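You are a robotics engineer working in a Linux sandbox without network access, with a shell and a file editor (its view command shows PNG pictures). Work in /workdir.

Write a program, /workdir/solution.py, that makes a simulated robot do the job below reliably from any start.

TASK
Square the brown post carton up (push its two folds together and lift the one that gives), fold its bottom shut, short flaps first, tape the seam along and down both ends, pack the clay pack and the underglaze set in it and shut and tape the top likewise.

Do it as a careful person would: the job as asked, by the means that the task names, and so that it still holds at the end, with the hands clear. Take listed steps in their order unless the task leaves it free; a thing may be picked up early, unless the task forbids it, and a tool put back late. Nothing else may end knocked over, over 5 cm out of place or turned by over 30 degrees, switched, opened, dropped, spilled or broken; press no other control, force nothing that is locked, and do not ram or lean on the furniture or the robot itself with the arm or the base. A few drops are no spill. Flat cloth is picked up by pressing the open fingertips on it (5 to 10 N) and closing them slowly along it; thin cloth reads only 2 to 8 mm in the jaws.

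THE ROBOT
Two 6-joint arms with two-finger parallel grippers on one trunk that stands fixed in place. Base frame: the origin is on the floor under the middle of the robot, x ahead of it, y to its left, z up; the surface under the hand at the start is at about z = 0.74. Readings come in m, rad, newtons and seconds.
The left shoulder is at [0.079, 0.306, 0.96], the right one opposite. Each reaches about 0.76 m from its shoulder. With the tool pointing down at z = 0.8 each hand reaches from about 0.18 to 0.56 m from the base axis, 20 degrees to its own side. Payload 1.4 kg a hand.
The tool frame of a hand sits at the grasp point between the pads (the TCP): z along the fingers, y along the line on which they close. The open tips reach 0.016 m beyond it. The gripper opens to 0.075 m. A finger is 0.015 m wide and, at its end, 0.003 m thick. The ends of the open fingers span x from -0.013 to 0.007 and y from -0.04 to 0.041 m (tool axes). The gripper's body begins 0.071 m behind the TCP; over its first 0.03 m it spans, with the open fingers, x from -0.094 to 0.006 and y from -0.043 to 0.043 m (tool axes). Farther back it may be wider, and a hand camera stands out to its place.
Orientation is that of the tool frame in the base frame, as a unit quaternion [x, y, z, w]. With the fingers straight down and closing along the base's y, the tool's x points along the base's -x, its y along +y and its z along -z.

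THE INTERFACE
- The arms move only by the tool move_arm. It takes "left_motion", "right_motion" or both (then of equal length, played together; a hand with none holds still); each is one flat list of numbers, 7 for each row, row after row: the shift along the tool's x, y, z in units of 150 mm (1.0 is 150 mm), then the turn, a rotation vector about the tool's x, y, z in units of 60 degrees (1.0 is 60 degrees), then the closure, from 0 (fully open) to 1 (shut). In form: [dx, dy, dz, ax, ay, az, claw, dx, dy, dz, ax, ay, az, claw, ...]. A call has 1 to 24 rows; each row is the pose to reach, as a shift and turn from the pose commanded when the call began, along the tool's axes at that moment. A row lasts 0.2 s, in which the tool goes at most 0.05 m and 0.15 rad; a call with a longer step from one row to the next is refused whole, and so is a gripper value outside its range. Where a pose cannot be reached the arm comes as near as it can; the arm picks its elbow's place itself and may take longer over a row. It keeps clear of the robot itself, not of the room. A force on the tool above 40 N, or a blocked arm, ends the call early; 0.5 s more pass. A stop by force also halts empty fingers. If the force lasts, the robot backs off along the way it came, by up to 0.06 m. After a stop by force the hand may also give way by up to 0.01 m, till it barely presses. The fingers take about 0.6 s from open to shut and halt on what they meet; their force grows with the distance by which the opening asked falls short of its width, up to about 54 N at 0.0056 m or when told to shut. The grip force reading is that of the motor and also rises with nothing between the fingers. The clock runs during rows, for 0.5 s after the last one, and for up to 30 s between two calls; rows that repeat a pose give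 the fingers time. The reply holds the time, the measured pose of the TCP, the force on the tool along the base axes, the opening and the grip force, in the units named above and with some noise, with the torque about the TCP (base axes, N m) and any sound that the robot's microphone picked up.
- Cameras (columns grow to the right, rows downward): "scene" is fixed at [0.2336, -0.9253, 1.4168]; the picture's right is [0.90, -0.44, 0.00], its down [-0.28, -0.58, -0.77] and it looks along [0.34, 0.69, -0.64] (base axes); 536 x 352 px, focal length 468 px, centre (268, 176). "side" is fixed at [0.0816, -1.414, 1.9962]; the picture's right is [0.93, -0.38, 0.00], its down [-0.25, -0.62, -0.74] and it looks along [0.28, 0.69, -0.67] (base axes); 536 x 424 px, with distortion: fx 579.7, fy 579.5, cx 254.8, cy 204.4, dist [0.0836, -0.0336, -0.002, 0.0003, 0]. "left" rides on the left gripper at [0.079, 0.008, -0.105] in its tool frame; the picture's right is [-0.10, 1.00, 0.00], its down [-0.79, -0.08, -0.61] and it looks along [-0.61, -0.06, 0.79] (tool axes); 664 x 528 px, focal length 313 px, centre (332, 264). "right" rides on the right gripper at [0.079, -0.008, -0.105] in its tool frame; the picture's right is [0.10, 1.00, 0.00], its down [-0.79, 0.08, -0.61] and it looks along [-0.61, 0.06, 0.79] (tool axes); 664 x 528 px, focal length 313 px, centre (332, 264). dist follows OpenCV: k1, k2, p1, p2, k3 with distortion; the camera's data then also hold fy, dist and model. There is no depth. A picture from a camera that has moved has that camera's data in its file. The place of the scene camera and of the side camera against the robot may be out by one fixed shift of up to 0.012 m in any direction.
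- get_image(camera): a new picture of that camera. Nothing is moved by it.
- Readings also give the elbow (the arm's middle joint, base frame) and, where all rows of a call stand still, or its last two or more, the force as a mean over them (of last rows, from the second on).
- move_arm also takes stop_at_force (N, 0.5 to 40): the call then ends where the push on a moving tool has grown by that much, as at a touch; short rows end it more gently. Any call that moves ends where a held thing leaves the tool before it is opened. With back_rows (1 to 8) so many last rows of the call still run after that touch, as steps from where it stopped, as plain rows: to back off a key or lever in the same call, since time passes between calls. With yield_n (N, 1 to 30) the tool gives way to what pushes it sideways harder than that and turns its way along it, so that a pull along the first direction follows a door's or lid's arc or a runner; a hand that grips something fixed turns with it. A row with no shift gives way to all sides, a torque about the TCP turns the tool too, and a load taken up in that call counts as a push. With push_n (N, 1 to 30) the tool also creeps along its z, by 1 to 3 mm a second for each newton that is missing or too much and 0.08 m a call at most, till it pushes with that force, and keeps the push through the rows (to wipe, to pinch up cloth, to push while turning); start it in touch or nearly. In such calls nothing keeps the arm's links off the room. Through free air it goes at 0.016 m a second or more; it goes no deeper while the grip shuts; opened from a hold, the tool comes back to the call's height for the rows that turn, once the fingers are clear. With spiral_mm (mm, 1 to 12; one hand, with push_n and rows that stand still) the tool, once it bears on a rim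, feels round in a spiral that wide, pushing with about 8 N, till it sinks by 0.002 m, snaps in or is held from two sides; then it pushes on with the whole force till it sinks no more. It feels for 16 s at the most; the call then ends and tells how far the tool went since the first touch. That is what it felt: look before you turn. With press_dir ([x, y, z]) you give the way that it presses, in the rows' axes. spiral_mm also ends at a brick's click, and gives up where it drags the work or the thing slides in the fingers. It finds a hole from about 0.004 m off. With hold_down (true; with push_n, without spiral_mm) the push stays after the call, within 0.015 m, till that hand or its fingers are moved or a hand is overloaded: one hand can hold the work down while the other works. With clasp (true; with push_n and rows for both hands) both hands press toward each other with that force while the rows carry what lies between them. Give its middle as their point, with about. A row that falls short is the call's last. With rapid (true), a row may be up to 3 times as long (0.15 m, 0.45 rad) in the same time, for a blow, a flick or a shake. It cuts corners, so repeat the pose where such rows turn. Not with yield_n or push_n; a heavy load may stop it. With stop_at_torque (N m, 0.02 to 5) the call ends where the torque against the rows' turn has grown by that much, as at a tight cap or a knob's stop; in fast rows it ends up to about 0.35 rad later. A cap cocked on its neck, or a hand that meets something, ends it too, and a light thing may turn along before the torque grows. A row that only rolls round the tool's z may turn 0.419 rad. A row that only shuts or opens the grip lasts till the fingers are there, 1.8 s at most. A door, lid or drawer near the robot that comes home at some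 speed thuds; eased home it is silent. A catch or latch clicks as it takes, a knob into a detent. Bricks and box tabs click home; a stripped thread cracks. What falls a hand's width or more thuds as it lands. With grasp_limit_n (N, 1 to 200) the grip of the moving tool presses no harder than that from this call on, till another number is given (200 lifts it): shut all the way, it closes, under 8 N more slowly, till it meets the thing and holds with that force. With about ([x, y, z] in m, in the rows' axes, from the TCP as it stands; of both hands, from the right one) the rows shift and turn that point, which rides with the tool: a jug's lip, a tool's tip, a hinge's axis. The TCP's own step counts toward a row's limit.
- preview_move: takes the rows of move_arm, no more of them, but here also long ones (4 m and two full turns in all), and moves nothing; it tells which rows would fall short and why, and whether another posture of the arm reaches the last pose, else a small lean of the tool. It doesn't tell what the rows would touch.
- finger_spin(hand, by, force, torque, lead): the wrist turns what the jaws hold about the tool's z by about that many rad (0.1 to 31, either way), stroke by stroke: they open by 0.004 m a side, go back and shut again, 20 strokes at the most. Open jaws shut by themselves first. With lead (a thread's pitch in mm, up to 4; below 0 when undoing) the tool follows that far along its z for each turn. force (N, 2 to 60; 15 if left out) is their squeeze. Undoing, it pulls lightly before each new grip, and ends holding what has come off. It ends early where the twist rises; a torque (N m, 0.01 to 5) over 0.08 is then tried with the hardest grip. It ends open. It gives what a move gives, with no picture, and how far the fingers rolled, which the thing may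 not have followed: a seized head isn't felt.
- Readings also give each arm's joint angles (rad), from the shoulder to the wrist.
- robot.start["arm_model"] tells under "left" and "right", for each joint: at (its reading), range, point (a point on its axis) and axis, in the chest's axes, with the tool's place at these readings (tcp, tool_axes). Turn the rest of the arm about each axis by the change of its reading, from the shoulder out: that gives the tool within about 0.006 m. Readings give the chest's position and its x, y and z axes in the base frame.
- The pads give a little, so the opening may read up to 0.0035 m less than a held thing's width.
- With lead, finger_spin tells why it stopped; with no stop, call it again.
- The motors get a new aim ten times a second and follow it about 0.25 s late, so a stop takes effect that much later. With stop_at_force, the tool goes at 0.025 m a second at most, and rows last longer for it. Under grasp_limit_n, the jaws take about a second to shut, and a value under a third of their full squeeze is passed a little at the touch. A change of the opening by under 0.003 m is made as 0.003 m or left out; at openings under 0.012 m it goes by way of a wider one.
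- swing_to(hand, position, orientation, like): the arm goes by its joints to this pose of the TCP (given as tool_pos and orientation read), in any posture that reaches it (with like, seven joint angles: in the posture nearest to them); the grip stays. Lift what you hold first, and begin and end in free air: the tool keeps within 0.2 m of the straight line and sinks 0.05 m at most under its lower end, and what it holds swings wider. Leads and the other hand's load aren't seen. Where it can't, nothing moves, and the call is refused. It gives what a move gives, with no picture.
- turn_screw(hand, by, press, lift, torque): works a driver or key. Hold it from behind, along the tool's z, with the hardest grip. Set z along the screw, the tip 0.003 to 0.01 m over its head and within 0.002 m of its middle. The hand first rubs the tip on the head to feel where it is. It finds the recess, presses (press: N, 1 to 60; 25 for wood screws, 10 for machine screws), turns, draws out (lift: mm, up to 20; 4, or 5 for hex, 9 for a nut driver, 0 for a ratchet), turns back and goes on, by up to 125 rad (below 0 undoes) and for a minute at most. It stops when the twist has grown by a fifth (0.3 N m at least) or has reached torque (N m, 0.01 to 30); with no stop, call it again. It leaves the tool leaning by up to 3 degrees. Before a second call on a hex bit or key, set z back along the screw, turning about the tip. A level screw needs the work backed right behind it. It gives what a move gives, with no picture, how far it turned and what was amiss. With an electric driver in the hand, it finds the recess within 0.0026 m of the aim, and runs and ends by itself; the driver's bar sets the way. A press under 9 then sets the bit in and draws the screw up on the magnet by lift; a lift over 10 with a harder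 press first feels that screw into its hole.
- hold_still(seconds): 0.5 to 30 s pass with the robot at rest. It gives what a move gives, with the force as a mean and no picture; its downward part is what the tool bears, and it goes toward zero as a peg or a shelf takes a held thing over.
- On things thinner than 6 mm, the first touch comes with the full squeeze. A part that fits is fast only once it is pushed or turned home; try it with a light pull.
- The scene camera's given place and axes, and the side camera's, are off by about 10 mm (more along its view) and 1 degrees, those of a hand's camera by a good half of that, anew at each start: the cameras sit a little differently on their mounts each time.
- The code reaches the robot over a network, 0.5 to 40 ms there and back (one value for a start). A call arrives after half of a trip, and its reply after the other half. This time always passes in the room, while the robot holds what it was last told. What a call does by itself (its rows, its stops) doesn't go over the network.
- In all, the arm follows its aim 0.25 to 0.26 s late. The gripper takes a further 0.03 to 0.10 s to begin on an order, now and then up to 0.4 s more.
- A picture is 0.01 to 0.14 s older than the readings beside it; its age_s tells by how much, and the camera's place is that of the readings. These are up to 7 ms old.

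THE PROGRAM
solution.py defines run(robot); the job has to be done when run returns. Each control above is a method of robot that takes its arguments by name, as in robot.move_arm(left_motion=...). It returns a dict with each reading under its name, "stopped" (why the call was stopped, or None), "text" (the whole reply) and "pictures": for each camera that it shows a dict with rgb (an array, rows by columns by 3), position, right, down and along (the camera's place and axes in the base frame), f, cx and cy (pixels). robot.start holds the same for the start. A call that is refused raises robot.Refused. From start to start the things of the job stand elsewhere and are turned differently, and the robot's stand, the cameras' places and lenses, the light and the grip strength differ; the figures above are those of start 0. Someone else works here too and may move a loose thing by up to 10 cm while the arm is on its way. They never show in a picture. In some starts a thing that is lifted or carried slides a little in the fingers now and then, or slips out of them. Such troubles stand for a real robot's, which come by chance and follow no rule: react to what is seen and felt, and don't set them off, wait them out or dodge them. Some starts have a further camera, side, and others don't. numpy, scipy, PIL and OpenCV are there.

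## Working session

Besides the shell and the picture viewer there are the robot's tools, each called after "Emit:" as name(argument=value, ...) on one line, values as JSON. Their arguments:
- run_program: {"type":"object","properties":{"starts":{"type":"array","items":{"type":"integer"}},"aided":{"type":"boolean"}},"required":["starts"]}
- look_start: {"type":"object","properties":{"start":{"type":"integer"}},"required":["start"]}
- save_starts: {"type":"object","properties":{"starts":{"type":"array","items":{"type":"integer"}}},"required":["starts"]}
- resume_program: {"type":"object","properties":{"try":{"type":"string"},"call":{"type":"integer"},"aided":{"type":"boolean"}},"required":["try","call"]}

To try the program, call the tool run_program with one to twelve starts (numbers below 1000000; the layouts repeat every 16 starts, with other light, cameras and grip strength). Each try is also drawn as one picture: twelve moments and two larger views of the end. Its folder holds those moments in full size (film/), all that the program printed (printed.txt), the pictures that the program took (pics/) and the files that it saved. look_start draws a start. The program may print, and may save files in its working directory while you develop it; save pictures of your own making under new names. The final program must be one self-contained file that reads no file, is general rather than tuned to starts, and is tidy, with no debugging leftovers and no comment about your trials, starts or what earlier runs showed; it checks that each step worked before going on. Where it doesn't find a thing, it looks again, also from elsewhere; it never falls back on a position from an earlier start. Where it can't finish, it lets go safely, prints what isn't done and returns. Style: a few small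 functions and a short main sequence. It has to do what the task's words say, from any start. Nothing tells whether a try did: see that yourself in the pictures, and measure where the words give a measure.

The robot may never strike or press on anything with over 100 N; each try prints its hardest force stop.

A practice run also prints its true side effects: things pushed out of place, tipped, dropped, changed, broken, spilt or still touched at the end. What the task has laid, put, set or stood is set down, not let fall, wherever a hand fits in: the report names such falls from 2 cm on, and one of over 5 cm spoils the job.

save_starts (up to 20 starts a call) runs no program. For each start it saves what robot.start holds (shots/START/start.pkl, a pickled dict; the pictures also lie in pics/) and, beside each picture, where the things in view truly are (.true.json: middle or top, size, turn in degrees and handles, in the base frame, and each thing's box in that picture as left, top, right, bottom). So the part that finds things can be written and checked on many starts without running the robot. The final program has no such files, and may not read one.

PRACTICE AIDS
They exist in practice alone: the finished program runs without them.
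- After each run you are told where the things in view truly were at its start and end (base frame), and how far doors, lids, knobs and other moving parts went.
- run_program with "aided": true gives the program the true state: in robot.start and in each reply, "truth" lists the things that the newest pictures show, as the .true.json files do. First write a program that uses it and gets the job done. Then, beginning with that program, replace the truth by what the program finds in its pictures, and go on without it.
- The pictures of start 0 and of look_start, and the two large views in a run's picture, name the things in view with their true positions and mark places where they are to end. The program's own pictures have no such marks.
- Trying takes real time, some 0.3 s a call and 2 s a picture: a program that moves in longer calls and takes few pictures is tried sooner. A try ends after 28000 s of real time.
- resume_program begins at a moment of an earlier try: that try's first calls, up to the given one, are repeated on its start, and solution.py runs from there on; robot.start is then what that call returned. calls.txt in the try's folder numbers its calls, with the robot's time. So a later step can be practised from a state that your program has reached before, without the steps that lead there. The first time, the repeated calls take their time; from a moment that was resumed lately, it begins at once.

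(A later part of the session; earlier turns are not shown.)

View /workdir/v/a.png

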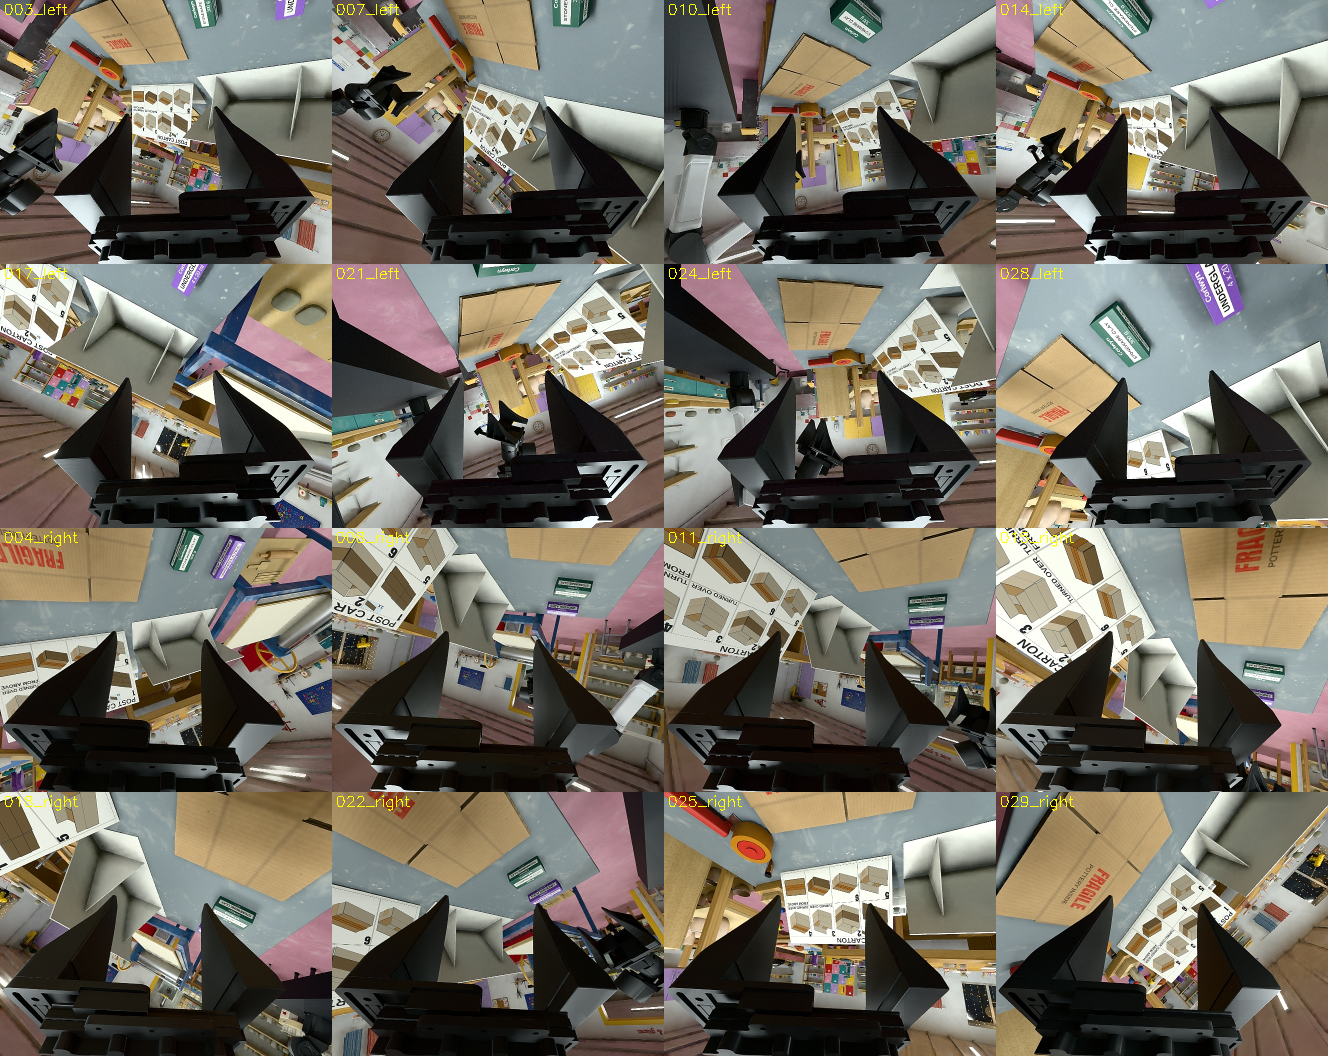

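```bash
cd /workdir; ls; ls dev; ls runs | tail -20; cat dev/base.py
```

```text
dev
pics
runs
shots
solution.py
start0
tab.py
v
base.py
c1.py
col.py
dbg.py
e1.py
e2.py
e3.py
e4.py
e5.py
e6.py
f1.py
f2.py
f3.py
g1.py
g2.py
g3.py
g4.py
gun.py
h1.py
h2.py
h3.py
h4.py
h5.py
h6.py
h7.py
h8.py
h9.py
ident.py
mk.py
mk.sh
mon.py
rect.py
s1.py
s2.py
s3.py
s4.py
s5.py
t1.py
t2.py
vg.py
ws.py
x.py
020_start4
021_start4
022_start4
023_start4
024_start4
025_start4
026_start4
027_start4
028_start4
029_start4
030_start4
031_start4
032_start4
033_start4
034_start4
035_start4
036_start4
037_start3
037_start4
037_start5
import numpy as np, cv2
from scipy.spatial.transform import Rotation as Rot
from scipy.optimize import least_squares
np.set_printoptions(precision=4, suppress=True, linewidth=200)
X, Y, Z = np.eye(3)
rad = np.radians
def unit(v):
    v = np.asarray(v, float); return v / np.linalg.norm(v)
def rot(v): return cv2.Rodrigues(np.asarray(v, float))[0]
def rotvec(R): return Rot.from_matrix(R).as_rotvec()
def pose(p, R):
    T = np.eye(4); T[:3, :3] = R; T[:3, 3] = p; return T
def aim(z, x):
    z = unit(z); x = np.asarray(x, float); x = unit(x - z * (x @ z))
    return np.column_stack([x, np.cross(z, x), z])
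def blend(A, B, s):
    return pose(A[:3, 3] + s * (B[:3, 3] - A[:3, 3]), A[:3, :3] @ rot(s * rotvec(A[:3, :3].T @ B[:3, :3])))
def moved(T, d): return pose(T[:3, 3] + d, T[:3, :3])
LO = np.array([-2.583, -1.536, 0.035, -1.536, 0.035, -2.059]); HI = np.array([3.019, 2.059, 3.054, 1.536, 3.107, 2.059])
def ik(hand, T):
    """joint angles, and least margin to a joint's end (negative: out of reach)"""
    sg = 1 if hand == 'right' else -1
    x, z = T[:3, 0], T[:3, 2]
    w = T[:3, 3] - 0.1663 * z - 0.044 * x - [0.06, -0.3 * sg, 0.96]
    a = np.arctan2(w[1], w[0]); r = np.array([np.cos(a), np.sin(a), 0]); n = np.cross(Z, r)
    side = np.arcsin(np.clip(z @ n, -1, 1)); pitch = np.arctan2(-z[2], z @ r)
    d = np.cos(pitch) * r - np.sin(pitch) * Z
    w4 = w - 0.074 * d - 0.02 * r
    D = np.linalg.norm(w4); l1, l2 = 0.264, 0.2523
    c = (D * D - l1 * l1 - l2 * l2) / (2 * l1 * l2)
    e = np.arccos(np.clip(c, -1, 1))
    q2 = np.arctan2(w4 @ r, w4[2]) - np.arctan2(l2 * np.sin(e), l1 + l2 * np.cos(e))
    q3 = e + 0.2402
    q4 = pitch - (q2 + q3 - np.pi / 2)
    x0 = np.cross(n, d)
    roll = np.arctan2(np.cross(x0, x) @ z, x0 @ x)
    q = np.array([sg * a, q2, q3, q4, np.pi / 2 - sg * side, sg * roll])
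    return q, min((q - LO).min(), (HI - q).min(), (l1 + l2 - D) * 10)

class Arm:
    def __init__(s, robot, hand):
        s.robot, s.hand, s.load = robot, hand, None
        s.read(robot.start); s.cmd = s.T.copy(); s.claw = 0.0 if s.width > 0.07 else 1.0
    def read(s, r):
        h = s.hand
        s.T = pose(r[h + '_tool_pos'], Rot.from_quat(r[h + '_orientation']).as_matrix())
        s.F = np.array(r[h + '_contact_force']); s.width = r[h + '_width']; s.q = np.array(r[h + '_joint angles'])[[0, 1, 3, 4, 5, 6]]
        s.M = np.array(r[h + '_ft_torque']); s.grip = r[h + '_gripper_force']
    def row(s, T, claw):
        R = s.cmd[:3, :3]
        return [*(R.T @ (T[:3, 3] - s.cmd[:3, 3]) / 0.15), *(rotvec(R.T @ T[:3, :3]) / (np.pi / 3)), claw]

def line(A, B, step=0.04, turn=0.14):
    n = max(1, int(np.ceil(max(np.linalg.norm(B[:3, 3] - A[:3, 3]) / step, np.linalg.norm(rotvec(A[:3, :3].T @ B[:3, :3])) / turn))))
    return [blend(A, B, (i + 1) / n) for i in range(n)]
def path(A, Ts, **k):
    out = []
    for B in Ts:
        out += line(A, B, **k); A = B
    return out

class Bot:
    def __init__(s, robot):
        s.robot = robot; s.L = Arm(robot, 'left'); s.R = Arm(robot, 'right'); s.last = robot.start
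    def take(s, r):
        s.L.read(r); s.R.read(r); s.last = r; return r
    def play(s, L=None, R=None, **kw):
        plans = [(a, list(p)) for a, p in ((s.L, L), (s.R, R)) if p]
        n = max(len(p) for a, p in plans)
        for a, p in plans: p += [p[-1]] * (n - len(p))
        for i in range(0, n, 24):
            args = {a.hand + '_motion': [float(v) for T in p[i:i + 24] for v in a.row(T, a.claw)] for a, p in plans}
            r = s.take(s.robot.move_arm(**args, **kw))
            for a, p in plans: a.cmd = p[i:i + 24][-1].copy()
            if r['stopped']:
                print('STOPPED', r['text'].split('\n')[-1])
                for a, p in plans: a.cmd = a.T.copy()
                break
        return r
    def go(s, a, *Ts, step=0.04, turn=0.14, **kw):
        return s.play(**{'L' if a is s.L else 'R': path(a.cmd, Ts, step=step, turn=turn)}, **kw)
    def look(s, cam):
        r = s.robot.get_image(camera=cam)
        return r['pictures'][cam]
def err(a):
    return 'dp', (a.T[:3, 3] - a.cmd[:3, 3]) * 1000, 'dr', np.degrees(rotvec(a.T[:3, :3] @ a.cmd[:3, :3].T)), 'F', a.F

def fk(hand, q):
    """tool pose and the Jacobian at the TCP"""
    sg = 1 if hand == 'right' else -1
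    a, side, roll = sg * q[0], sg * (np.pi / 2 - q[4]), sg * q[5]
    r = np.array([np.cos(a), np.sin(a), 0]); n = np.cross(Z, r)
    up = lambda t: np.sin(t) * r + np.cos(t) * Z
    p1 = np.array([0.06, -0.3 * sg, 0.96]); p2 = p1 + 0.02 * r; p3 = p2 + 0.264 * up(q[1])
    p4 = p3 + 0.2523 * up(q[1] + q[2] - 0.2402); d = up(q[1] + q[2] + q[3]); w = p4 + 0.074 * d
    z = np.cos(side) * d + np.sin(side) * n; x0 = np.cross(n, d)
    x = np.cos(roll) * x0 + np.sin(roll) * np.cross(z, x0)
    p = w + 0.1663 * z + 0.044 * x
    A = np.array([sg * Z, n, n, n, sg * x0, sg * z]); P = np.array([p1, p2, p3, p4, w, w])
    return pose(p, np.column_stack([x, np.cross(z, x), z])), np.vstack([np.cross(A, p - P).T, A.T])
QLO = LO + [0.06, 0.06, 0.45, 0.06, 0.06, 0.06]; QHI = HI - 0.06
def reach(hand, T):
    """T, or the same place with the tool leaning as little as the joints allow"""
    q = ik(hand, T)[0]
    if (q > QLO).all() and (q < QHI).all(): return T
    def miss(q):
        P = fk(hand, q)[0]
        return np.r_[P[:3, 3] - T[:3, 3], 0.02 * rotvec(P[:3, :3] @ T[:3, :3].T)]
    return fk(hand, least_squares(miss, np.clip(q, QLO + 1e-3, QHI - 1e-3), bounds=(QLO, QHI)).x)[0]
def arc(a, T, A=None):
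    """poses on the way to T by the joints"""
    q0, q1 = ik(a.hand, a.T if A is None else A)[0], ik(a.hand, reach(a.hand, T))[0]
    n = int(np.abs(q1 - q0).max() / 0.08) + 1
    return [fk(a.hand, q0 + (q1 - q0) * (i + 1) / n)[0] for i in range(n)]
KP = np.array([80, 80, 80, 10, 10, 10.])
def loaded(a, T, F, at=0.016):
    q = ik(a.hand, T)[0]; J = fk(a.hand, q)[1]
    W = np.r_[F, np.cross(at * T[:3, 2], F)]
    return fk(a.hand, q + J.T @ W / KP)[0]

FRIC = np.array([0.0035, 0.0105, 0.0075, 0.0045, 0.0055, 0.0045])
def steps(A, B, step, turn):
    return max(1, int(np.ceil(max(np.linalg.norm(B[:3, 3] - A[:3, 3]) / step, np.linalg.norm(rotvec(A[:3, :3].T @ B[:3, :3])) / turn))))
def split(ways, step, turn):
    """ways of equal length, each with its start first, cut into equal numbers of short steps"""
    out = [[] for _ in ways]
    for i in range(1, len(ways[0])):
        n = max(steps(w[i - 1], w[i], step, turn) for w in ways)
        for o, w in zip(out, ways): o += [blend(w[i - 1], w[i], (k + 1) / n) for k in range(n)]
    return out
def lead(a, way, F=None, at=0.016):
    """commands that take the soft arm along the way against friction and its load, pushing with F"""
    out, prev, drag = [], ik(a.hand, a.T)[0], np.zeros(6)
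    for T in way:
        T = reach(a.hand, T); q = ik(a.hand, T)[0]; J = fk(a.hand, q)[1]
        drag = np.clip(drag + 4 * (q - prev), -FRIC, FRIC); prev = q
        off = drag.copy()
        if F is not None:
            f = F(T) if callable(F) else F
            off += J.T @ np.r_[f, np.cross(T[:3, :3] @ (at * Z if np.isscalar(at) else at), f)] / KP
        if a.load is not None:
            m, c = a.load; off += J.T @ np.r_[m * 9.81 * Z, np.cross(T[:3, :3] @ c, m * 9.81 * Z)] / KP
        out.append(fk(a.hand, np.clip(q + off, QLO - 0.04, QHI + 0.04))[0])
    return out
def plan(a, Ts, F=None, step=0.04, turn=0.12, at=0.016):
    return path(a.cmd, lead(a, split([[a.T, *Ts]], step, turn)[0], F, at), step=0.049, turn=0.148)
def glide(b, a, *Ts, **k):
    return b.play(**{'L' if a is b.L else 'R': plan(a, Ts, **k)})
def both(b, Ls, Rs, FL=None, FR=None, step=0.04, turn=0.12):
    wl, wr = split([[b.L.T, *Ls], [b.R.T, *Rs]], step, turn)
    return b.play(*split([[b.L.cmd, *lead(b.L, wl, FL)], [b.R.cmd, *lead(b.R, wr, FR)]], 0.049, 0.148))
def settle(b, a, T, n=3, tol=0.001, **k):
    T = reach(a.hand, T)
    glide(b, a, T, **k)
    for _ in range(n):
        if np.linalg.norm(T[:3, 3] - a.T[:3, 3]) < tol: break
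        q, qd, qc = (ik(a.hand, P)[0] for P in (a.T, T, a.cmd))
        e = qd - q; base = ik(a.hand, plan(a, [T])[-1])[0]
        on = np.where(e * (qc - q) > 0, np.where(np.abs(qc + e - qd) > np.abs(base - qd), qc + 0.8 * e, base), base)
        b.go(a, fk(a.hand, np.clip(on, QLO - 0.04, QHI + 0.04))[0])
def touch(b, a, d, most=0.05, step=0.004, lag=0.005):
    """feed along d until the tool lags behind; returns the travel of the tool"""
    T0 = a.T.copy()
    for s in np.arange(step, most, step):
        glide(b, a, moved(T0, s * d))
        went = (a.T[:3, 3] - T0[:3, 3]) @ d
        if s - went > lag: return went
    return None
def spring(a, d, at=0.016):
    """the force at the fingertips that holds the soft arm back by d"""
    T, J = fk(a.hand, a.q); r = T[:3, :3] @ (at * Z if np.isscalar(at) else at)
    P = J[:3] + np.cross(J[3:].T, r).T
    return np.linalg.solve(P @ (P.T / KP[:, None]), d)
def capped(F, most): return F * min(1, most / max(np.linalg.norm(F), 1e-9))
def follow(b, Ls, Rs, FL=np.zeros(3), FR=np.zeros(3), most=14, gain=0.7, each=None):
    for l, r in zip(Ls, Rs):
        both(b, [l], [r], FL, FR, step=0.015)
        FL = capped(FL + gain * spring(b.L, (l - b.L.T)[:3] @ [0, 0, 0.016, 1]), most)
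        FR = capped(FR + gain * spring(b.R, (r - b.R.T)[:3] @ [0, 0, 0.016, 1]), most)
        if each: each(FL, FR)
    return FL, FR
```

```bash
cd /workdir/dev; cat dbg.py; cat mk.py; cat gun.py; cat c1.py
```

```text
import pickle, base64
class Proxy:
    def __init__(s, robot, n): s._r, s.n, s.start, s.Refused = robot, n, robot.start, robot.Refused
    def __getattr__(s, k):
        f = getattr(s._r, k)
        def g(*a, **kw):
            s.n += 1
            return f(*a, **kw)
        return g
def begin(robot):
    if RESUME is None: 
        b = Bot(Proxy(robot, 0)); b.S = {}; return b
    d = pickle.loads(base64.b64decode(RESUME))
    p = Proxy(robot, d['n']); p.start = d['last']; b = Bot(p); b.S = d['S']
    for a in (b.L, b.R): a.cmd, a.claw = d[a.hand]
    return b
def ck(b, name):
    last = {k: v for k, v in b.last.items() if k != 'pictures'}
    pickle.dump(dict(n=b.robot.n, last=last, S=b.S, left=(b.L.cmd, b.L.claw), right=(b.R.cmd, b.R.claw)), open(f'ck_{name}.pkl', 'wb'))
    print('CK', name, b.robot.n)
def truth(b, cams=('side',)):
    out = {}
    for c in cams:
        r = b.robot.get_image(camera=c)
        for t in r['truth']: out[t['name'].replace('brown post carton ', '')] = t
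    return out
def tr(r): return {t['name'].replace('brown post carton ', ''): t for t in r.get('truth', [])}
def show(t, tag=''):
    s = str(tag) + ' '
    for n, v in sorted(t.items(), key=lambda k: k[0].split()[::-1]):
        if 'now' in v and ('flap' in n or n == 'left wall'): s += ''.join(w[0] for w in n.split())[:2] + '=%.0f ' % v['now']
    for n in ('brown post carton', 'red tape gun'):
        if n in t: v = t[n]; s += f"| {n[-3:]} {v['centre']} y{v['yaw']:.0f} t{v['tilt']} "
    print(s)
def st(b, tag=''):
    print(tag, 'L', b.L.T[:3, 3].round(3), b.L.F, 'R', b.R.T[:3, 3].round(3), b.R.F)
def tip(p, z, x, back=0.016):
    R = aim(z, x); return pose(np.asarray(p) - back * R[:, 2], R)
def chk(a, *Ts):
    for T in Ts:
        q, m = ik(a.hand, T)
        if m < 0.05: print('LOW MARGIN', a.hand, T[:3, 3], q.round(2), round(m, 2))
LOG = []
_play = Bot.play
def _logplay(s, L=None, R=None, **k):
    for a, p in ((s.L, L), (s.R, R)):
        if p:
            m = [ik(a.hand, T)[1] for T in p]
            if min(m) < 0.005: chk(a, p[int(np.argmin(m))])
    r = _play(s, L=L, R=R, **k)
    for l in r['text'].split('\n'):
        if not l.startswith(('time', 'stops so', 'stopped in', 'left_', 'right_', 'chest', 'left joints', 'right joints')): print('NOTE', s.robot.n, l[:200])
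    LOG.append({a.hand: dict(cmd=a.cmd.copy(), T=a.T.copy(), q=a.q.copy(), F=a.F.copy(), M=a.M.copy(), w=a.width, claw=a.claw, n=s.robot.n) for a in (s.L, s.R)})
    pickle.dump(LOG, open('log.pkl', 'wb'))
    return r
Bot.play = _logplay
def camera_pose(hand, eye, at, x_hint=None):
    """tool pose that puts the hand camera at eye with `at` in the free part of its picture; best roll by IK"""
    eye = np.array(eye, float); al = unit(np.array(at) - eye); best = None
    R0 = aim(al, -Z if abs(al[2]) < 0.95 else -X)
    a = rad(37.6 - 20)
    for r in np.arange(-180, 180, 10):
        Rt = R0 @ rot(Z * rad(r)) @ aim([-np.sin(a), 0, np.cos(a)], [1, 0, 0]).T
        T = pose(eye - Rt @ [0.079, 0, -0.105], Rt); m = min(ik(hand, T)[1], 0.4) - abs(r) * 0.001
        if best is None or m > best[0]: best = m, T
    return best[1]
def box(t):
    """centre, right direction and top of a standing carton from the truth"""
    w = {k: np.array(t[k]['centre']) for k in ('left wall', 'right wall', 'back wall', 'brown post carton') if k in t}
    c = (w['left wall'] + w['right wall']) / 2
    return c, unit((w['right wall'] - w['left wall']) * [1, 1, 0])
#!/usr/bin/env python3
"""mk.py exp.py [run ck]"""
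import sys, glob, base64, pickle, os
os.chdir('/workdir/dev')
res = 'None'
if len(sys.argv) > 2:
    d = sorted(glob.glob('/workdir/runs/%s*' % ('' if sys.argv[2] == 'last' else sys.argv[2])))[-1]
    raw = open(f'{d}/ck_{sys.argv[3]}.pkl', 'rb').read()
    res = repr(base64.b64encode(raw).decode()); print('resume', os.path.basename(d), pickle.loads(raw)['n'])
src = open('base.py').read() + f'\nRESUME = {res}\n' + open('dbg.py').read() + open(sys.argv[1]).read()
compile(src, 'solution.py', 'exec')
open('../solution.py', 'w').write(src)
ROLLER = np.array([0.1415, -0.0505, 0])
inv = np.linalg.inv
def grip(alpha=rad(20), gx=-0.07):
    z = np.array([np.sin(alpha), 0, -np.cos(alpha)])
    return pose([gx, -0.017, -0.005], np.column_stack([np.cross(-Y, z), -Y, z]))
GRIP = grip()
def gun(p, s, lean):
    gx = -np.cos(lean) * Z - np.sin(lean) * s; gz = np.cross(Z, s); R = np.column_stack([gx, np.cross(gz, gx), gz])
    return pose(p - R @ ROLLER, R) @ GRIP
AT = (inv(GRIP) @ [*ROLLER, 1])[:3]
LOAD = (0.42, (inv(GRIP) @ [0.01, 0, 0, 1])[:3])
def roller(a): return (a.T @ [*AT, 1])[:3]
def take_gun(b, c, yaw):
    R = b.R; R.claw = 0.0
    for d in range(0, 40, 2):
        H = pose(c, rot(Z * yaw)) @ GRIP; G = pose(H[:3, 3], rot(Z * rad(d)) @ H[:3, :3])
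        if ik('right', G)[1] > 0.1: break
    print('misaligned', d)
    glide(b, R, *arc(R, moved(G, 0.1 * Z))); settle(b, R, moved(G, 0.04 * Z)); b.look('right'); settle(b, R, G); b.look('right')
    R.claw = 1.0; b.play(R=[R.cmd] * 5); print('width', R.width, R.grip); st(b)
    R.load = LOAD
    glide(b, R, moved(G, 0.08 * Z), step=0.02); st(b, 'lifted'); print(R.M)
def run(robot):
    b = begin(robot); R, L = b.R, b.L
    rng = np.random.default_rng(1); D = []
    both(b, [moved(L.T, 0.08 * Z)], [moved(R.T, 0.08 * Z)])
    def draw(a):
        sg = 1 if a is L else -1
        while True:
            p = np.array([rng.uniform(0.25, 0.5), sg * rng.uniform(0.13, 0.42), rng.uniform(0.93, 1.15)])
            at = np.array([rng.uniform(0.45, 0.75), rng.uniform(-0.3, 0.2), 0.76])
            z = unit(unit(at - p) + [-0.15, 0, -0.3] + rng.normal(0, 0.15, 3))
            T = pose(p, aim(z, -Z - X) @ rot(Z * rng.uniform(-1.2, 1.2)))
            q, m = ik(a.hand, T)
            if m > 0.15 and q[2] > 0.6: return T
    for k in range(16):
        A, B = draw(L), draw(R)
        wl, wr = arc(L, A), arc(R, B); n = max(len(wl), len(wr))
        both(b, wl + [wl[-1]] * (n - len(wl)), wr + [wr[-1]] * (n - len(wr)))
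        for a in (L, R):
            r = b.robot.get_image(camera=a.hand)
            D.append(dict(hand=a.hand, T=a.T.copy(), q=a.q.copy(), qc=ik(a.hand, a.cmd)[0], pic=r['pictures'][a.hand], truth=r['truth']))
    pickle.dump((D, robot.start['arm_model']), open('cal.pkl', 'wb'))
```

```bash
cd /workdir/dev; for f in e3 f2 f3 h2 h3 h7 t1; do echo "=== $f"; cat $f.py; done
```

```text
=== e3
def run(robot):
    b = begin(robot); R, L = b.R, b.L
    t = tr(robot.start)['brown post carton']
    c = np.array(t['centre'][:2] + [0.74]); yaw = rad(t['yaw']); u = np.array([np.cos(yaw), np.sin(yaw), 0]); v = np.cross(Z, u)
    L.claw = R.claw = 1.0
    zl = unit(0.66 * v + 0.1 * u - 0.75 * Z); zr = unit(0.3 * v - 0.55 * u - 0.75 * Z)
    pl = c + 0.02 * u - 0.138 * v; pr = c + 0.275 * u - 0.03 * v
    Tl = lambda p: tip(p, zl, -u); Tr = lambda p: tip(p, zr, -v)
    b.play(L=plan(L, [Tl(pl + 0.15 * Z), Tl(pl + 0.025 * Z)]), R=plan(R, [Tr(pr + 0.15 * Z), Tr(pr + 0.025 * Z)])); st(b, 'above'); print(L.q)
    touch(b, L, -Z); zl0 = L.T[2, 3]
    touch(b, R, -Z); st(b, 'touch'); zr0 = R.T[2, 3]
    T = Tl(pl); T[2, 3] = zl0 + 0.0045
    for s in np.arange(0, 0.021, 0.005):
        G = moved(T, s * v); settle(b, L, G, 3)
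    b.look('left'); show(truth(b, ['scene']))
    glide(b, L, moved(G, -0.003 * Z), F=-9 * Z); st(b, 'pin'); b.look('left'); print('height', L.T[2, 3] - zl0)
    T = Tr(pr); T[2, 3] = zr0 + 0.001; settle(b, R, T, 2)
    glide(b, R, moved(T, -0.03 * u), step=0.005); st(b, 'in')
    ck(b, 'a')
    def arc(th):
        t = rad(th)
        return Tr(c + 0.11 * u - 0.03 * v + 0.15 * (np.cos(t) * u + np.sin(t) * Z) + 0.003 * Z + (-0.014 * u - 0.012 * Z) * np.cos(t) - 0.025 * Z * np.sin(t))
    for ths in ((10, 15), (20, 30), (40, 50, 60), (70, 80, 90)):
        glide(b, R, *[arc(t) for t in ths], step=0.008); st(b, ths[-1]); show(truth(b, ['scene']))
    b.look('left')
    b.S.update(c=c, u=u, v=v, zl0=zl0, zr0=zr0)
    ck(b, 'b')
    glide(b, R, *[arc(t) for t in (80, 70, 60, 50, 40)], step=0.01); show(truth(b, ['scene']), 'released')
    b.take(b.robot.hold_still(seconds=10)); show(truth(b, ['scene']), '10 s')
    glide(b, R, *[arc(t) for t in range(50, 121, 10)], step=0.01); st(b); show(truth(b, ['scene']), 'over')
    glide(b, R, *[arc(t) for t in range(110, 49, -10)], step=0.01); show(truth(b, ['scene']), 'released')
    b.take(b.robot.hold_still(seconds=10)); show(truth(b, ['scene', 'side']), '10 s')
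    ck(b, 'c')
=== f2
def pinch(p, u, phi, gam=rad(25)):
    v = np.cross(Z, u); d = np.cos(phi) * v - np.sin(phi) * Z
    return pose(p, aim(np.cos(gam) * d - np.sin(gam) * u, u))
def run(robot):
    b = begin(robot); R, L = b.R, b.L
    u = unit([0.017, -1, 0]); v = np.cross(Z, u); p = np.array([0.412, -0.02, 0.897])
    R.claw = 0.0
    G = pinch(p, u, rad(8))
    glide(b, L, moved(L.T, 0.1 * Z - 0.03 * X), moved(L.T, 0.13 * Z + 0.35 * Y))
    glide(b, R, moved(R.T, 0.06 * Z - 0.1 * X), pinch(p - 0.07 * v - 0.2 * Y + 0.02 * Z, u, rad(30)), moved(G, -0.06 * v))
    settle(b, R, G)
    R.claw = 1.0; b.play(R=[R.cmd] * 5)
    R.load = (0.11, np.array([0, 0, 0.1]))
    p1 = np.array([0.49, -0.085, 1.0])
    glide(b, R, *[pinch(p + (p1 - p) * np.array([s * s, s, np.sin(s * np.pi / 2)]), u, rad(8 + 76 * s)) for s in np.linspace(0.1, 1, 10)], step=0.015, turn=0.07)
    glide(b, R, pinch(p1 + [0.01, 0, -0.02], u, rad(84)), step=0.005); show(truth(b, ['scene']))
    R.load = None; H = R.T.copy(); glide(b, R, moved(H, -0.004 * Z), F=-3 * Z)
    t = truth(b, ['scene', 'side']); show(t); c, u = box(t); print(c, u)
    b.S.update(c=c, u=u); ck(b, 'up')
    L.claw = 1.0; v = np.cross(Z, u)
    def P(sg, th):
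        th = rad(th); i = -sg * u; p = np.r_[c[:2], 0.914 + 0.008] + sg * 0.11 * u + 0.055 * (np.sin(th) * i + np.cos(th) * Z) + 0.008 * (np.sin(th) * Z - np.cos(th) * i)
        el = rad(40) + th * 0.15
        return tip(p, np.cos(el) * i - np.sin(el) * Z + 0.25 * v, -Z)
    def sweep(a, z): glide(b, L, *[P(-1, t) for t in np.linspace(a, z, 12)], step=0.015)
    glide(b, L, moved(P(-1, -30), 0.06 * Y + 0.03 * Z), P(-1, -30)); st(b)
    th = -30
    for top, wait in ((45, 0), (95, 0), (135, 0), (160, 0), (160, 20)):
        sweep(th, top); st(b, top)
        if wait: b.take(b.robot.hold_still(seconds=wait))
        show(truth(b, ['scene'])); th = max(-10, top - 110)
        sweep(top, th); show(truth(b, ['scene']), 'released')
    b.take(b.robot.hold_still(seconds=20)); show(truth(b, ['scene', 'side']), '20 s')
    ck(b, 'short')
=== f3
def run(robot):
    b = begin(robot); R, L = b.R, b.L
    c, u = b.S['c'], b.S['u']; v = np.cross(Z, u)
    L.claw = 1.0
    W = lambda d: tip(np.r_[c[:2], 0.88] - (0.113 - d) * u - 0.02 * v, u - 0.7 * Z + 0.3 * v, -Z)
    glide(b, L, moved(W(-0.05), 0.08 * Z), W(-0.03), W(0.11), step=0.015); show(truth(b, ['scene']), 'pushed')
    for k in range(3): b.take(b.robot.hold_still(seconds=30))
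    glide(b, L, W(-0.03), moved(W(-0.05), 0.08 * Z), step=0.015); show(truth(b, ['scene']), 'free')
    H = R.T.copy(); glide(b, R, moved(H, 0.025 * Z), step=0.01); show(truth(b, ['scene']), 'lifted')
    b.take(b.robot.hold_still(seconds=10)); show(truth(b, ['scene']), 'lifted 10 s')
    glide(b, R, H, step=0.005)
    R.claw = 0.5; b.play(R=[R.cmd] * 5); glide(b, R, moved(R.T, -0.06 * R.T[:3, 2]), moved(R.T, 0.07 * Z - 0.2 * Y - 0.1 * X))
    t = truth(b, ['scene', 'side']); show(t); c, u = box(t); print(c, u); v = np.cross(Z, u)
    b.S.update(c=c, u=u); ck(b, 'up')
    L.claw = R.claw = 0.0
    def P(sg, th):
        th = rad(th); i = -sg * u; p = np.r_[c[:2], 0.914 + 0.008] + sg * 0.11 * u + 0.06 * (np.sin(th) * i + np.cos(th) * Z) + 0.008 * (np.sin(th) * Z - np.cos(th) * i)
        el = rad(35) + th * 0.15
        return tip(p, np.cos(el) * i - np.sin(el) * Z, -Z)
    def sweep(a, z): both(b, [P(-1, t) for t in np.linspace(a, z, 12)], [P(1, t) for t in np.linspace(a, z, 12)], step=0.015)
    both(b, [moved(P(-1, -30), 0.06 * Y + 0.03 * Z), P(-1, -30)], [moved(P(1, -30), -0.06 * Y + 0.03 * Z), P(1, -30)])
    sweep(-30, 20); st(b); show(truth(b, ['scene']))
    sweep(20, 50); st(b); show(truth(b, ['scene']))
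    L.claw = R.claw = 1.0; th = 50
    ck(b, 'half')
    for top, wait in ((95, 0), (135, 0), (160, 0), (160, 30)):
        sweep(th, top); st(b, top)
        if wait: b.take(b.robot.hold_still(seconds=wait))
        show(truth(b, ['scene'])); th = max(-10, top - 110)
        sweep(top, th); show(truth(b, ['scene']), 'released')
    b.take(b.robot.hold_still(seconds=20)); show(truth(b, ['scene', 'side']), '20 s')
    ck(b, 'short')
=== h2
def run(robot):
    b = begin(robot); R, L = b.R, b.L
    c, u = b.S['c'], b.S['u']; v = np.cross(Z, u)
    def P(sg, d, h, el=68):
        i = -sg * u; el = rad(el)
        return tip(np.r_[c[:2], 0.914 + h] + sg * (0.11 - d) * u, np.cos(el) * i - np.sin(el) * Z, -Z)
    def pair(*A, **k): both(b, [P(-1, *a) for a in A], [P(1, *a) for a in A], step=0.015, **k)
    pair((0.03, 0.05), (0.04, 0.0), (0.04, -0.04)); st(b); show(truth(b, ['scene']))
    pair((0.035, -0.065)); st(b); show(truth(b, ['scene']))
    b.take(b.robot.hold_still(seconds=20))
    pair((0.04, -0.04), (0.04, 0.05)); t = truth(b, ['scene', 'side']); show(t, 'released'); c, u = box(t); v = np.cross(Z, u); print(c, u)
    b.S.update(c=c, u=u); ck(b, 'short')
    def Q(sg, th, r=0.05):
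        th = rad(th); i = -sg * v; p = np.r_[c[:2], 0.9175 + 0.008] + sg * 0.076 * v + sg * 0.015 * u + r * (np.sin(th) * i + np.cos(th) * Z) + 0.012 * (np.sin(th) * Z - np.cos(th) * i)
        return tip(p, -sg * u * 0.7 + 0.15 * v - 0.75 * Z, -Z)
    def sweep(a, z): both(b, [Q(-1, t) for t in np.linspace(a, z, 12)], [Q(1, t) for t in np.linspace(a, z, 12)], step=0.015)
    both(b, [moved(L.T, 0.06 * Z), moved(Q(-1, -25), 0.07 * Z), Q(-1, -25)], [moved(R.T, 0.06 * Z), moved(Q(1, -25), 0.07 * Z), Q(1, -25)]); st(b); show(truth(b, ['scene']))
    sweep(-25, 45); st(b); show(truth(b, ['scene']))
    sweep(45, 70); st(b); show(truth(b, ['scene']))
    sweep(70, 100); st(b); show(truth(b, ['scene']))
    A, B = L.T.copy(), R.T.copy()
    both(b, [moved(A, -0.003 * Z)], [moved(B, -0.003 * Z)], -7 * Z, -7 * Z); st(b); show(truth(b, ['scene']))
    ck(b, 'long')
=== h3
def run(robot):
    b = begin(robot); R, L = b.R, b.L
    c, u = b.S['c'], b.S['u']; v = np.cross(Z, u)
    def Q(sg, w, h):
        p = np.r_[c[:2], 0.9175 + 0.012 + h] + sg * w * v + sg * 0.005 * u
        return tip(p, -sg * u * 0.7 + 0.15 * v - 0.75 * Z, -Z)
    both(b, [moved(L.T, 0.06 * Z), Q(-1, 0.11, 0.13), Q(-1, 0.11, 0.06), Q(-1, 0.085, 0.06)], [moved(R.T, 0.06 * Z), Q(1, 0.11, 0.13), Q(1, 0.11, 0.06), Q(1, 0.085, 0.06)])
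    A = [(0.078 - 0.06 * np.sin(t), 0.06 * np.cos(t)) for t in rad(np.arange(10, 91, 10))]
    def each(FL, FR): st(b); print('   ff', FL.round(1), FR.round(1)); show(truth(b, ['scene']))
    FL, FR = follow(b, [Q(-1, *a) for a in A], [Q(1, *a) for a in A], 2 * v, -2 * v, each=each)
    b.S.update(FL=FL, FR=FR)
    ck(b, 'long')
=== h7
def run(robot):
    b = begin(robot); R, L = b.R, b.L
    def see(tag, cams=('scene',)): print(tag, 'roller', roller(R), 'F', R.F, 'LF', L.F); t = truth(b, cams); show(t, tag); return t
    both(b, [moved(L.T, 0.01 * Z), moved(L.T, 0.09 * Z - 0.02 * X)], [moved(R.T, 0.01 * Z), moved(R.T, 0.09 * Z + 0.02 * X)], step=0.015)
    L.claw = 0.0
    both(b, [moved(L.T, 0.08 * Y + 0.02 * Z)], [moved(R.T, -0.25 * Y + 0.02 * Z)])
    W = lambda y, z: tip([0.438, y, z], -Y - 0.9 * Z, -Z)
    glide(b, L, W(0.07, 0.98), W(0.06, 0.87), W(-0.10, 0.87), W(-0.06, 0.87), W(-0.06, 1.02), step=0.02)
    t = see('free', ('scene', 'side')); c, u = box(t); v = np.cross(Z, u); c[2] = 0; print(c, u)
    H = lambda h: tip(c - 0.07 * u + (0.93 + h) * Z, 0.7 * u - 0.7 * Z, -Z)
    settle(b, L, H(0.07))
    glide(b, L, H(0.03), F=-4 * Z, step=0.01)
    L.claw = 0.3
    glide(b, L, H(0.0), H(-0.008), F=-13 * Z, step=0.01); t = see('held', ('scene', 'side'))
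    c, u = box(t); c[2] = 0; print(c, u); b.S.update(c=c, u=u)
    take_gun(b, [0.511, -0.511, 0.769], rad(27))
    s = -u
    G = lambda a, z, l: gun(c + a * s + z * Z, s, rad(l))
    glide(b, R, moved(R.T, 0.15 * Z)); glide(b, R, *arc(R, G(-0.22, 0.89, -10))); settle(b, R, G(-0.16, 0.855, -10))
    ck(b, 'ready')
    def go(*A, F): glide(b, R, *[G(*a) for a in A], F=F, at=AT, step=0.008, turn=0.05)
    go((-0.128, 0.855, -10), F=0 * s); go((-0.124, 0.855, -10), F=4 * s); see('wall')
    go((-0.124, 0.90, -5), F=3 * s + 2 * Z); see('up')
    go((-0.124, 0.919, 0), F=1.5 * s + 2 * Z)
    go((-0.120, 0.928, 10), (-0.11, 0.931, 20), F=1.5 * s - 1 * Z); see('top')
    go((-0.02, 0.931, 25), F=1.0 * s - 5 * Z); see('mid'); b.look('left')
    ck(b, 'mid')
    glide(b, L, moved(L.T, 0.02 * Z), moved(L.T, 0.04 * Z + 0.1 * s), moved(L.T, 0.05 * Z + 0.3 * s + 0.05 * X), step=0.03); see('let go')
    go((0.05, 0.931, 40), F=1.0 * s - 5 * Z); see('on')
    go((0.10, 0.931, 60), F=1.0 * s - 4 * Z); see('end')
    ck(b, 'end')
    go((0.115, 0.929, 65), (0.123, 0.922, 70), (0.126, 0.91, 70), F=-1.5 * Z); see('round')
    go((0.124, 0.88, 70), F=-1.5 * Z); see('down')
    go((0.124, 0.85, 70), F=-1.5 * Z); see('down'); b.look('left')
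    ck(b, 'down')
=== t1
def clasp(c, u, phi, gap=0.113, beta=rad(35)):
    v = np.cross(Z, u); d = np.cos(phi) * v - np.sin(phi) * Z
    return [tip(c - sg * gap * u, sg * np.cos(beta) * u + np.sin(beta) * d, -d) for sg in (1, -1)]
def run(robot):
    b = begin(robot); R, L = b.R, b.L
    c = np.array([0.521, -0.006, 0.828]); u = unit([0.017, -1, 0])
    L.claw = R.claw = 0.0
    Tl, Tr = clasp(c, u, rad(20), 0.15)
    b.play(L=plan(L, [moved(L.T, 0.1 * Z - 0.03 * X), moved(L.T, 0.13 * Z + 0.2 * Y), moved(Tl, 0.1 * Z - 0.05 * X), Tl]), R=plan(R, [moved(Tr, 0.05 * Z), Tr])); st(b)
    b.look('left'); b.look('right')
    Tl, Tr = clasp(c, u, rad(20), 0.115)
    both(b, [Tl], [Tr], step=0.01); st(b)
    f = 8
    Tl, Tr = clasp(c, u, rad(20))
    both(b, [Tl], [Tr], f * u, -f * u); st(b, 'clasp'); show(truth(b, ['scene']))
    c1 = np.array([0.45, -0.03, 0.91])
    P = [clasp(c + (c1 - c) * s, u, rad(20)) for s in np.linspace(0, 1, 8)]
    both(b, [p[0] for p in P], [p[1] for p in P], f * u, -f * u); st(b, 'lift'); show(truth(b, ['scene']))
    for p0 in (20, 42.5, 65, 87.5):
        P = [clasp(c1, u, rad(ph)) for ph in np.linspace(p0, p0 + 22.5, 6)]
        both(b, [p[0] for p in P], [p[1] for p in P], f * u, -f * u); st(b, 'turn'); show(truth(b, ['scene']))
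    P = [clasp(c1 + s * np.array([-0.02, 0, -0.04]), u, rad(110)) for s in np.linspace(0, 1, 8)]
    both(b, [p[0] for p in P], [p[1] for p in P], f * u, -f * u); st(b, 'down'); show(truth(b, ['scene']))
    c2 = c1 + [-0.02, 0, -0.04]
    Tl, Tr = clasp(c2, u, rad(110), 0.15)
    both(b, [Tl], [Tr], step=0.01); st(b, 'free'); t = truth(b, ['scene', 'side']); show(t)
    for k in t.values(): print(k['name'], k.get('centre'))
    ck(b, 'up')
```

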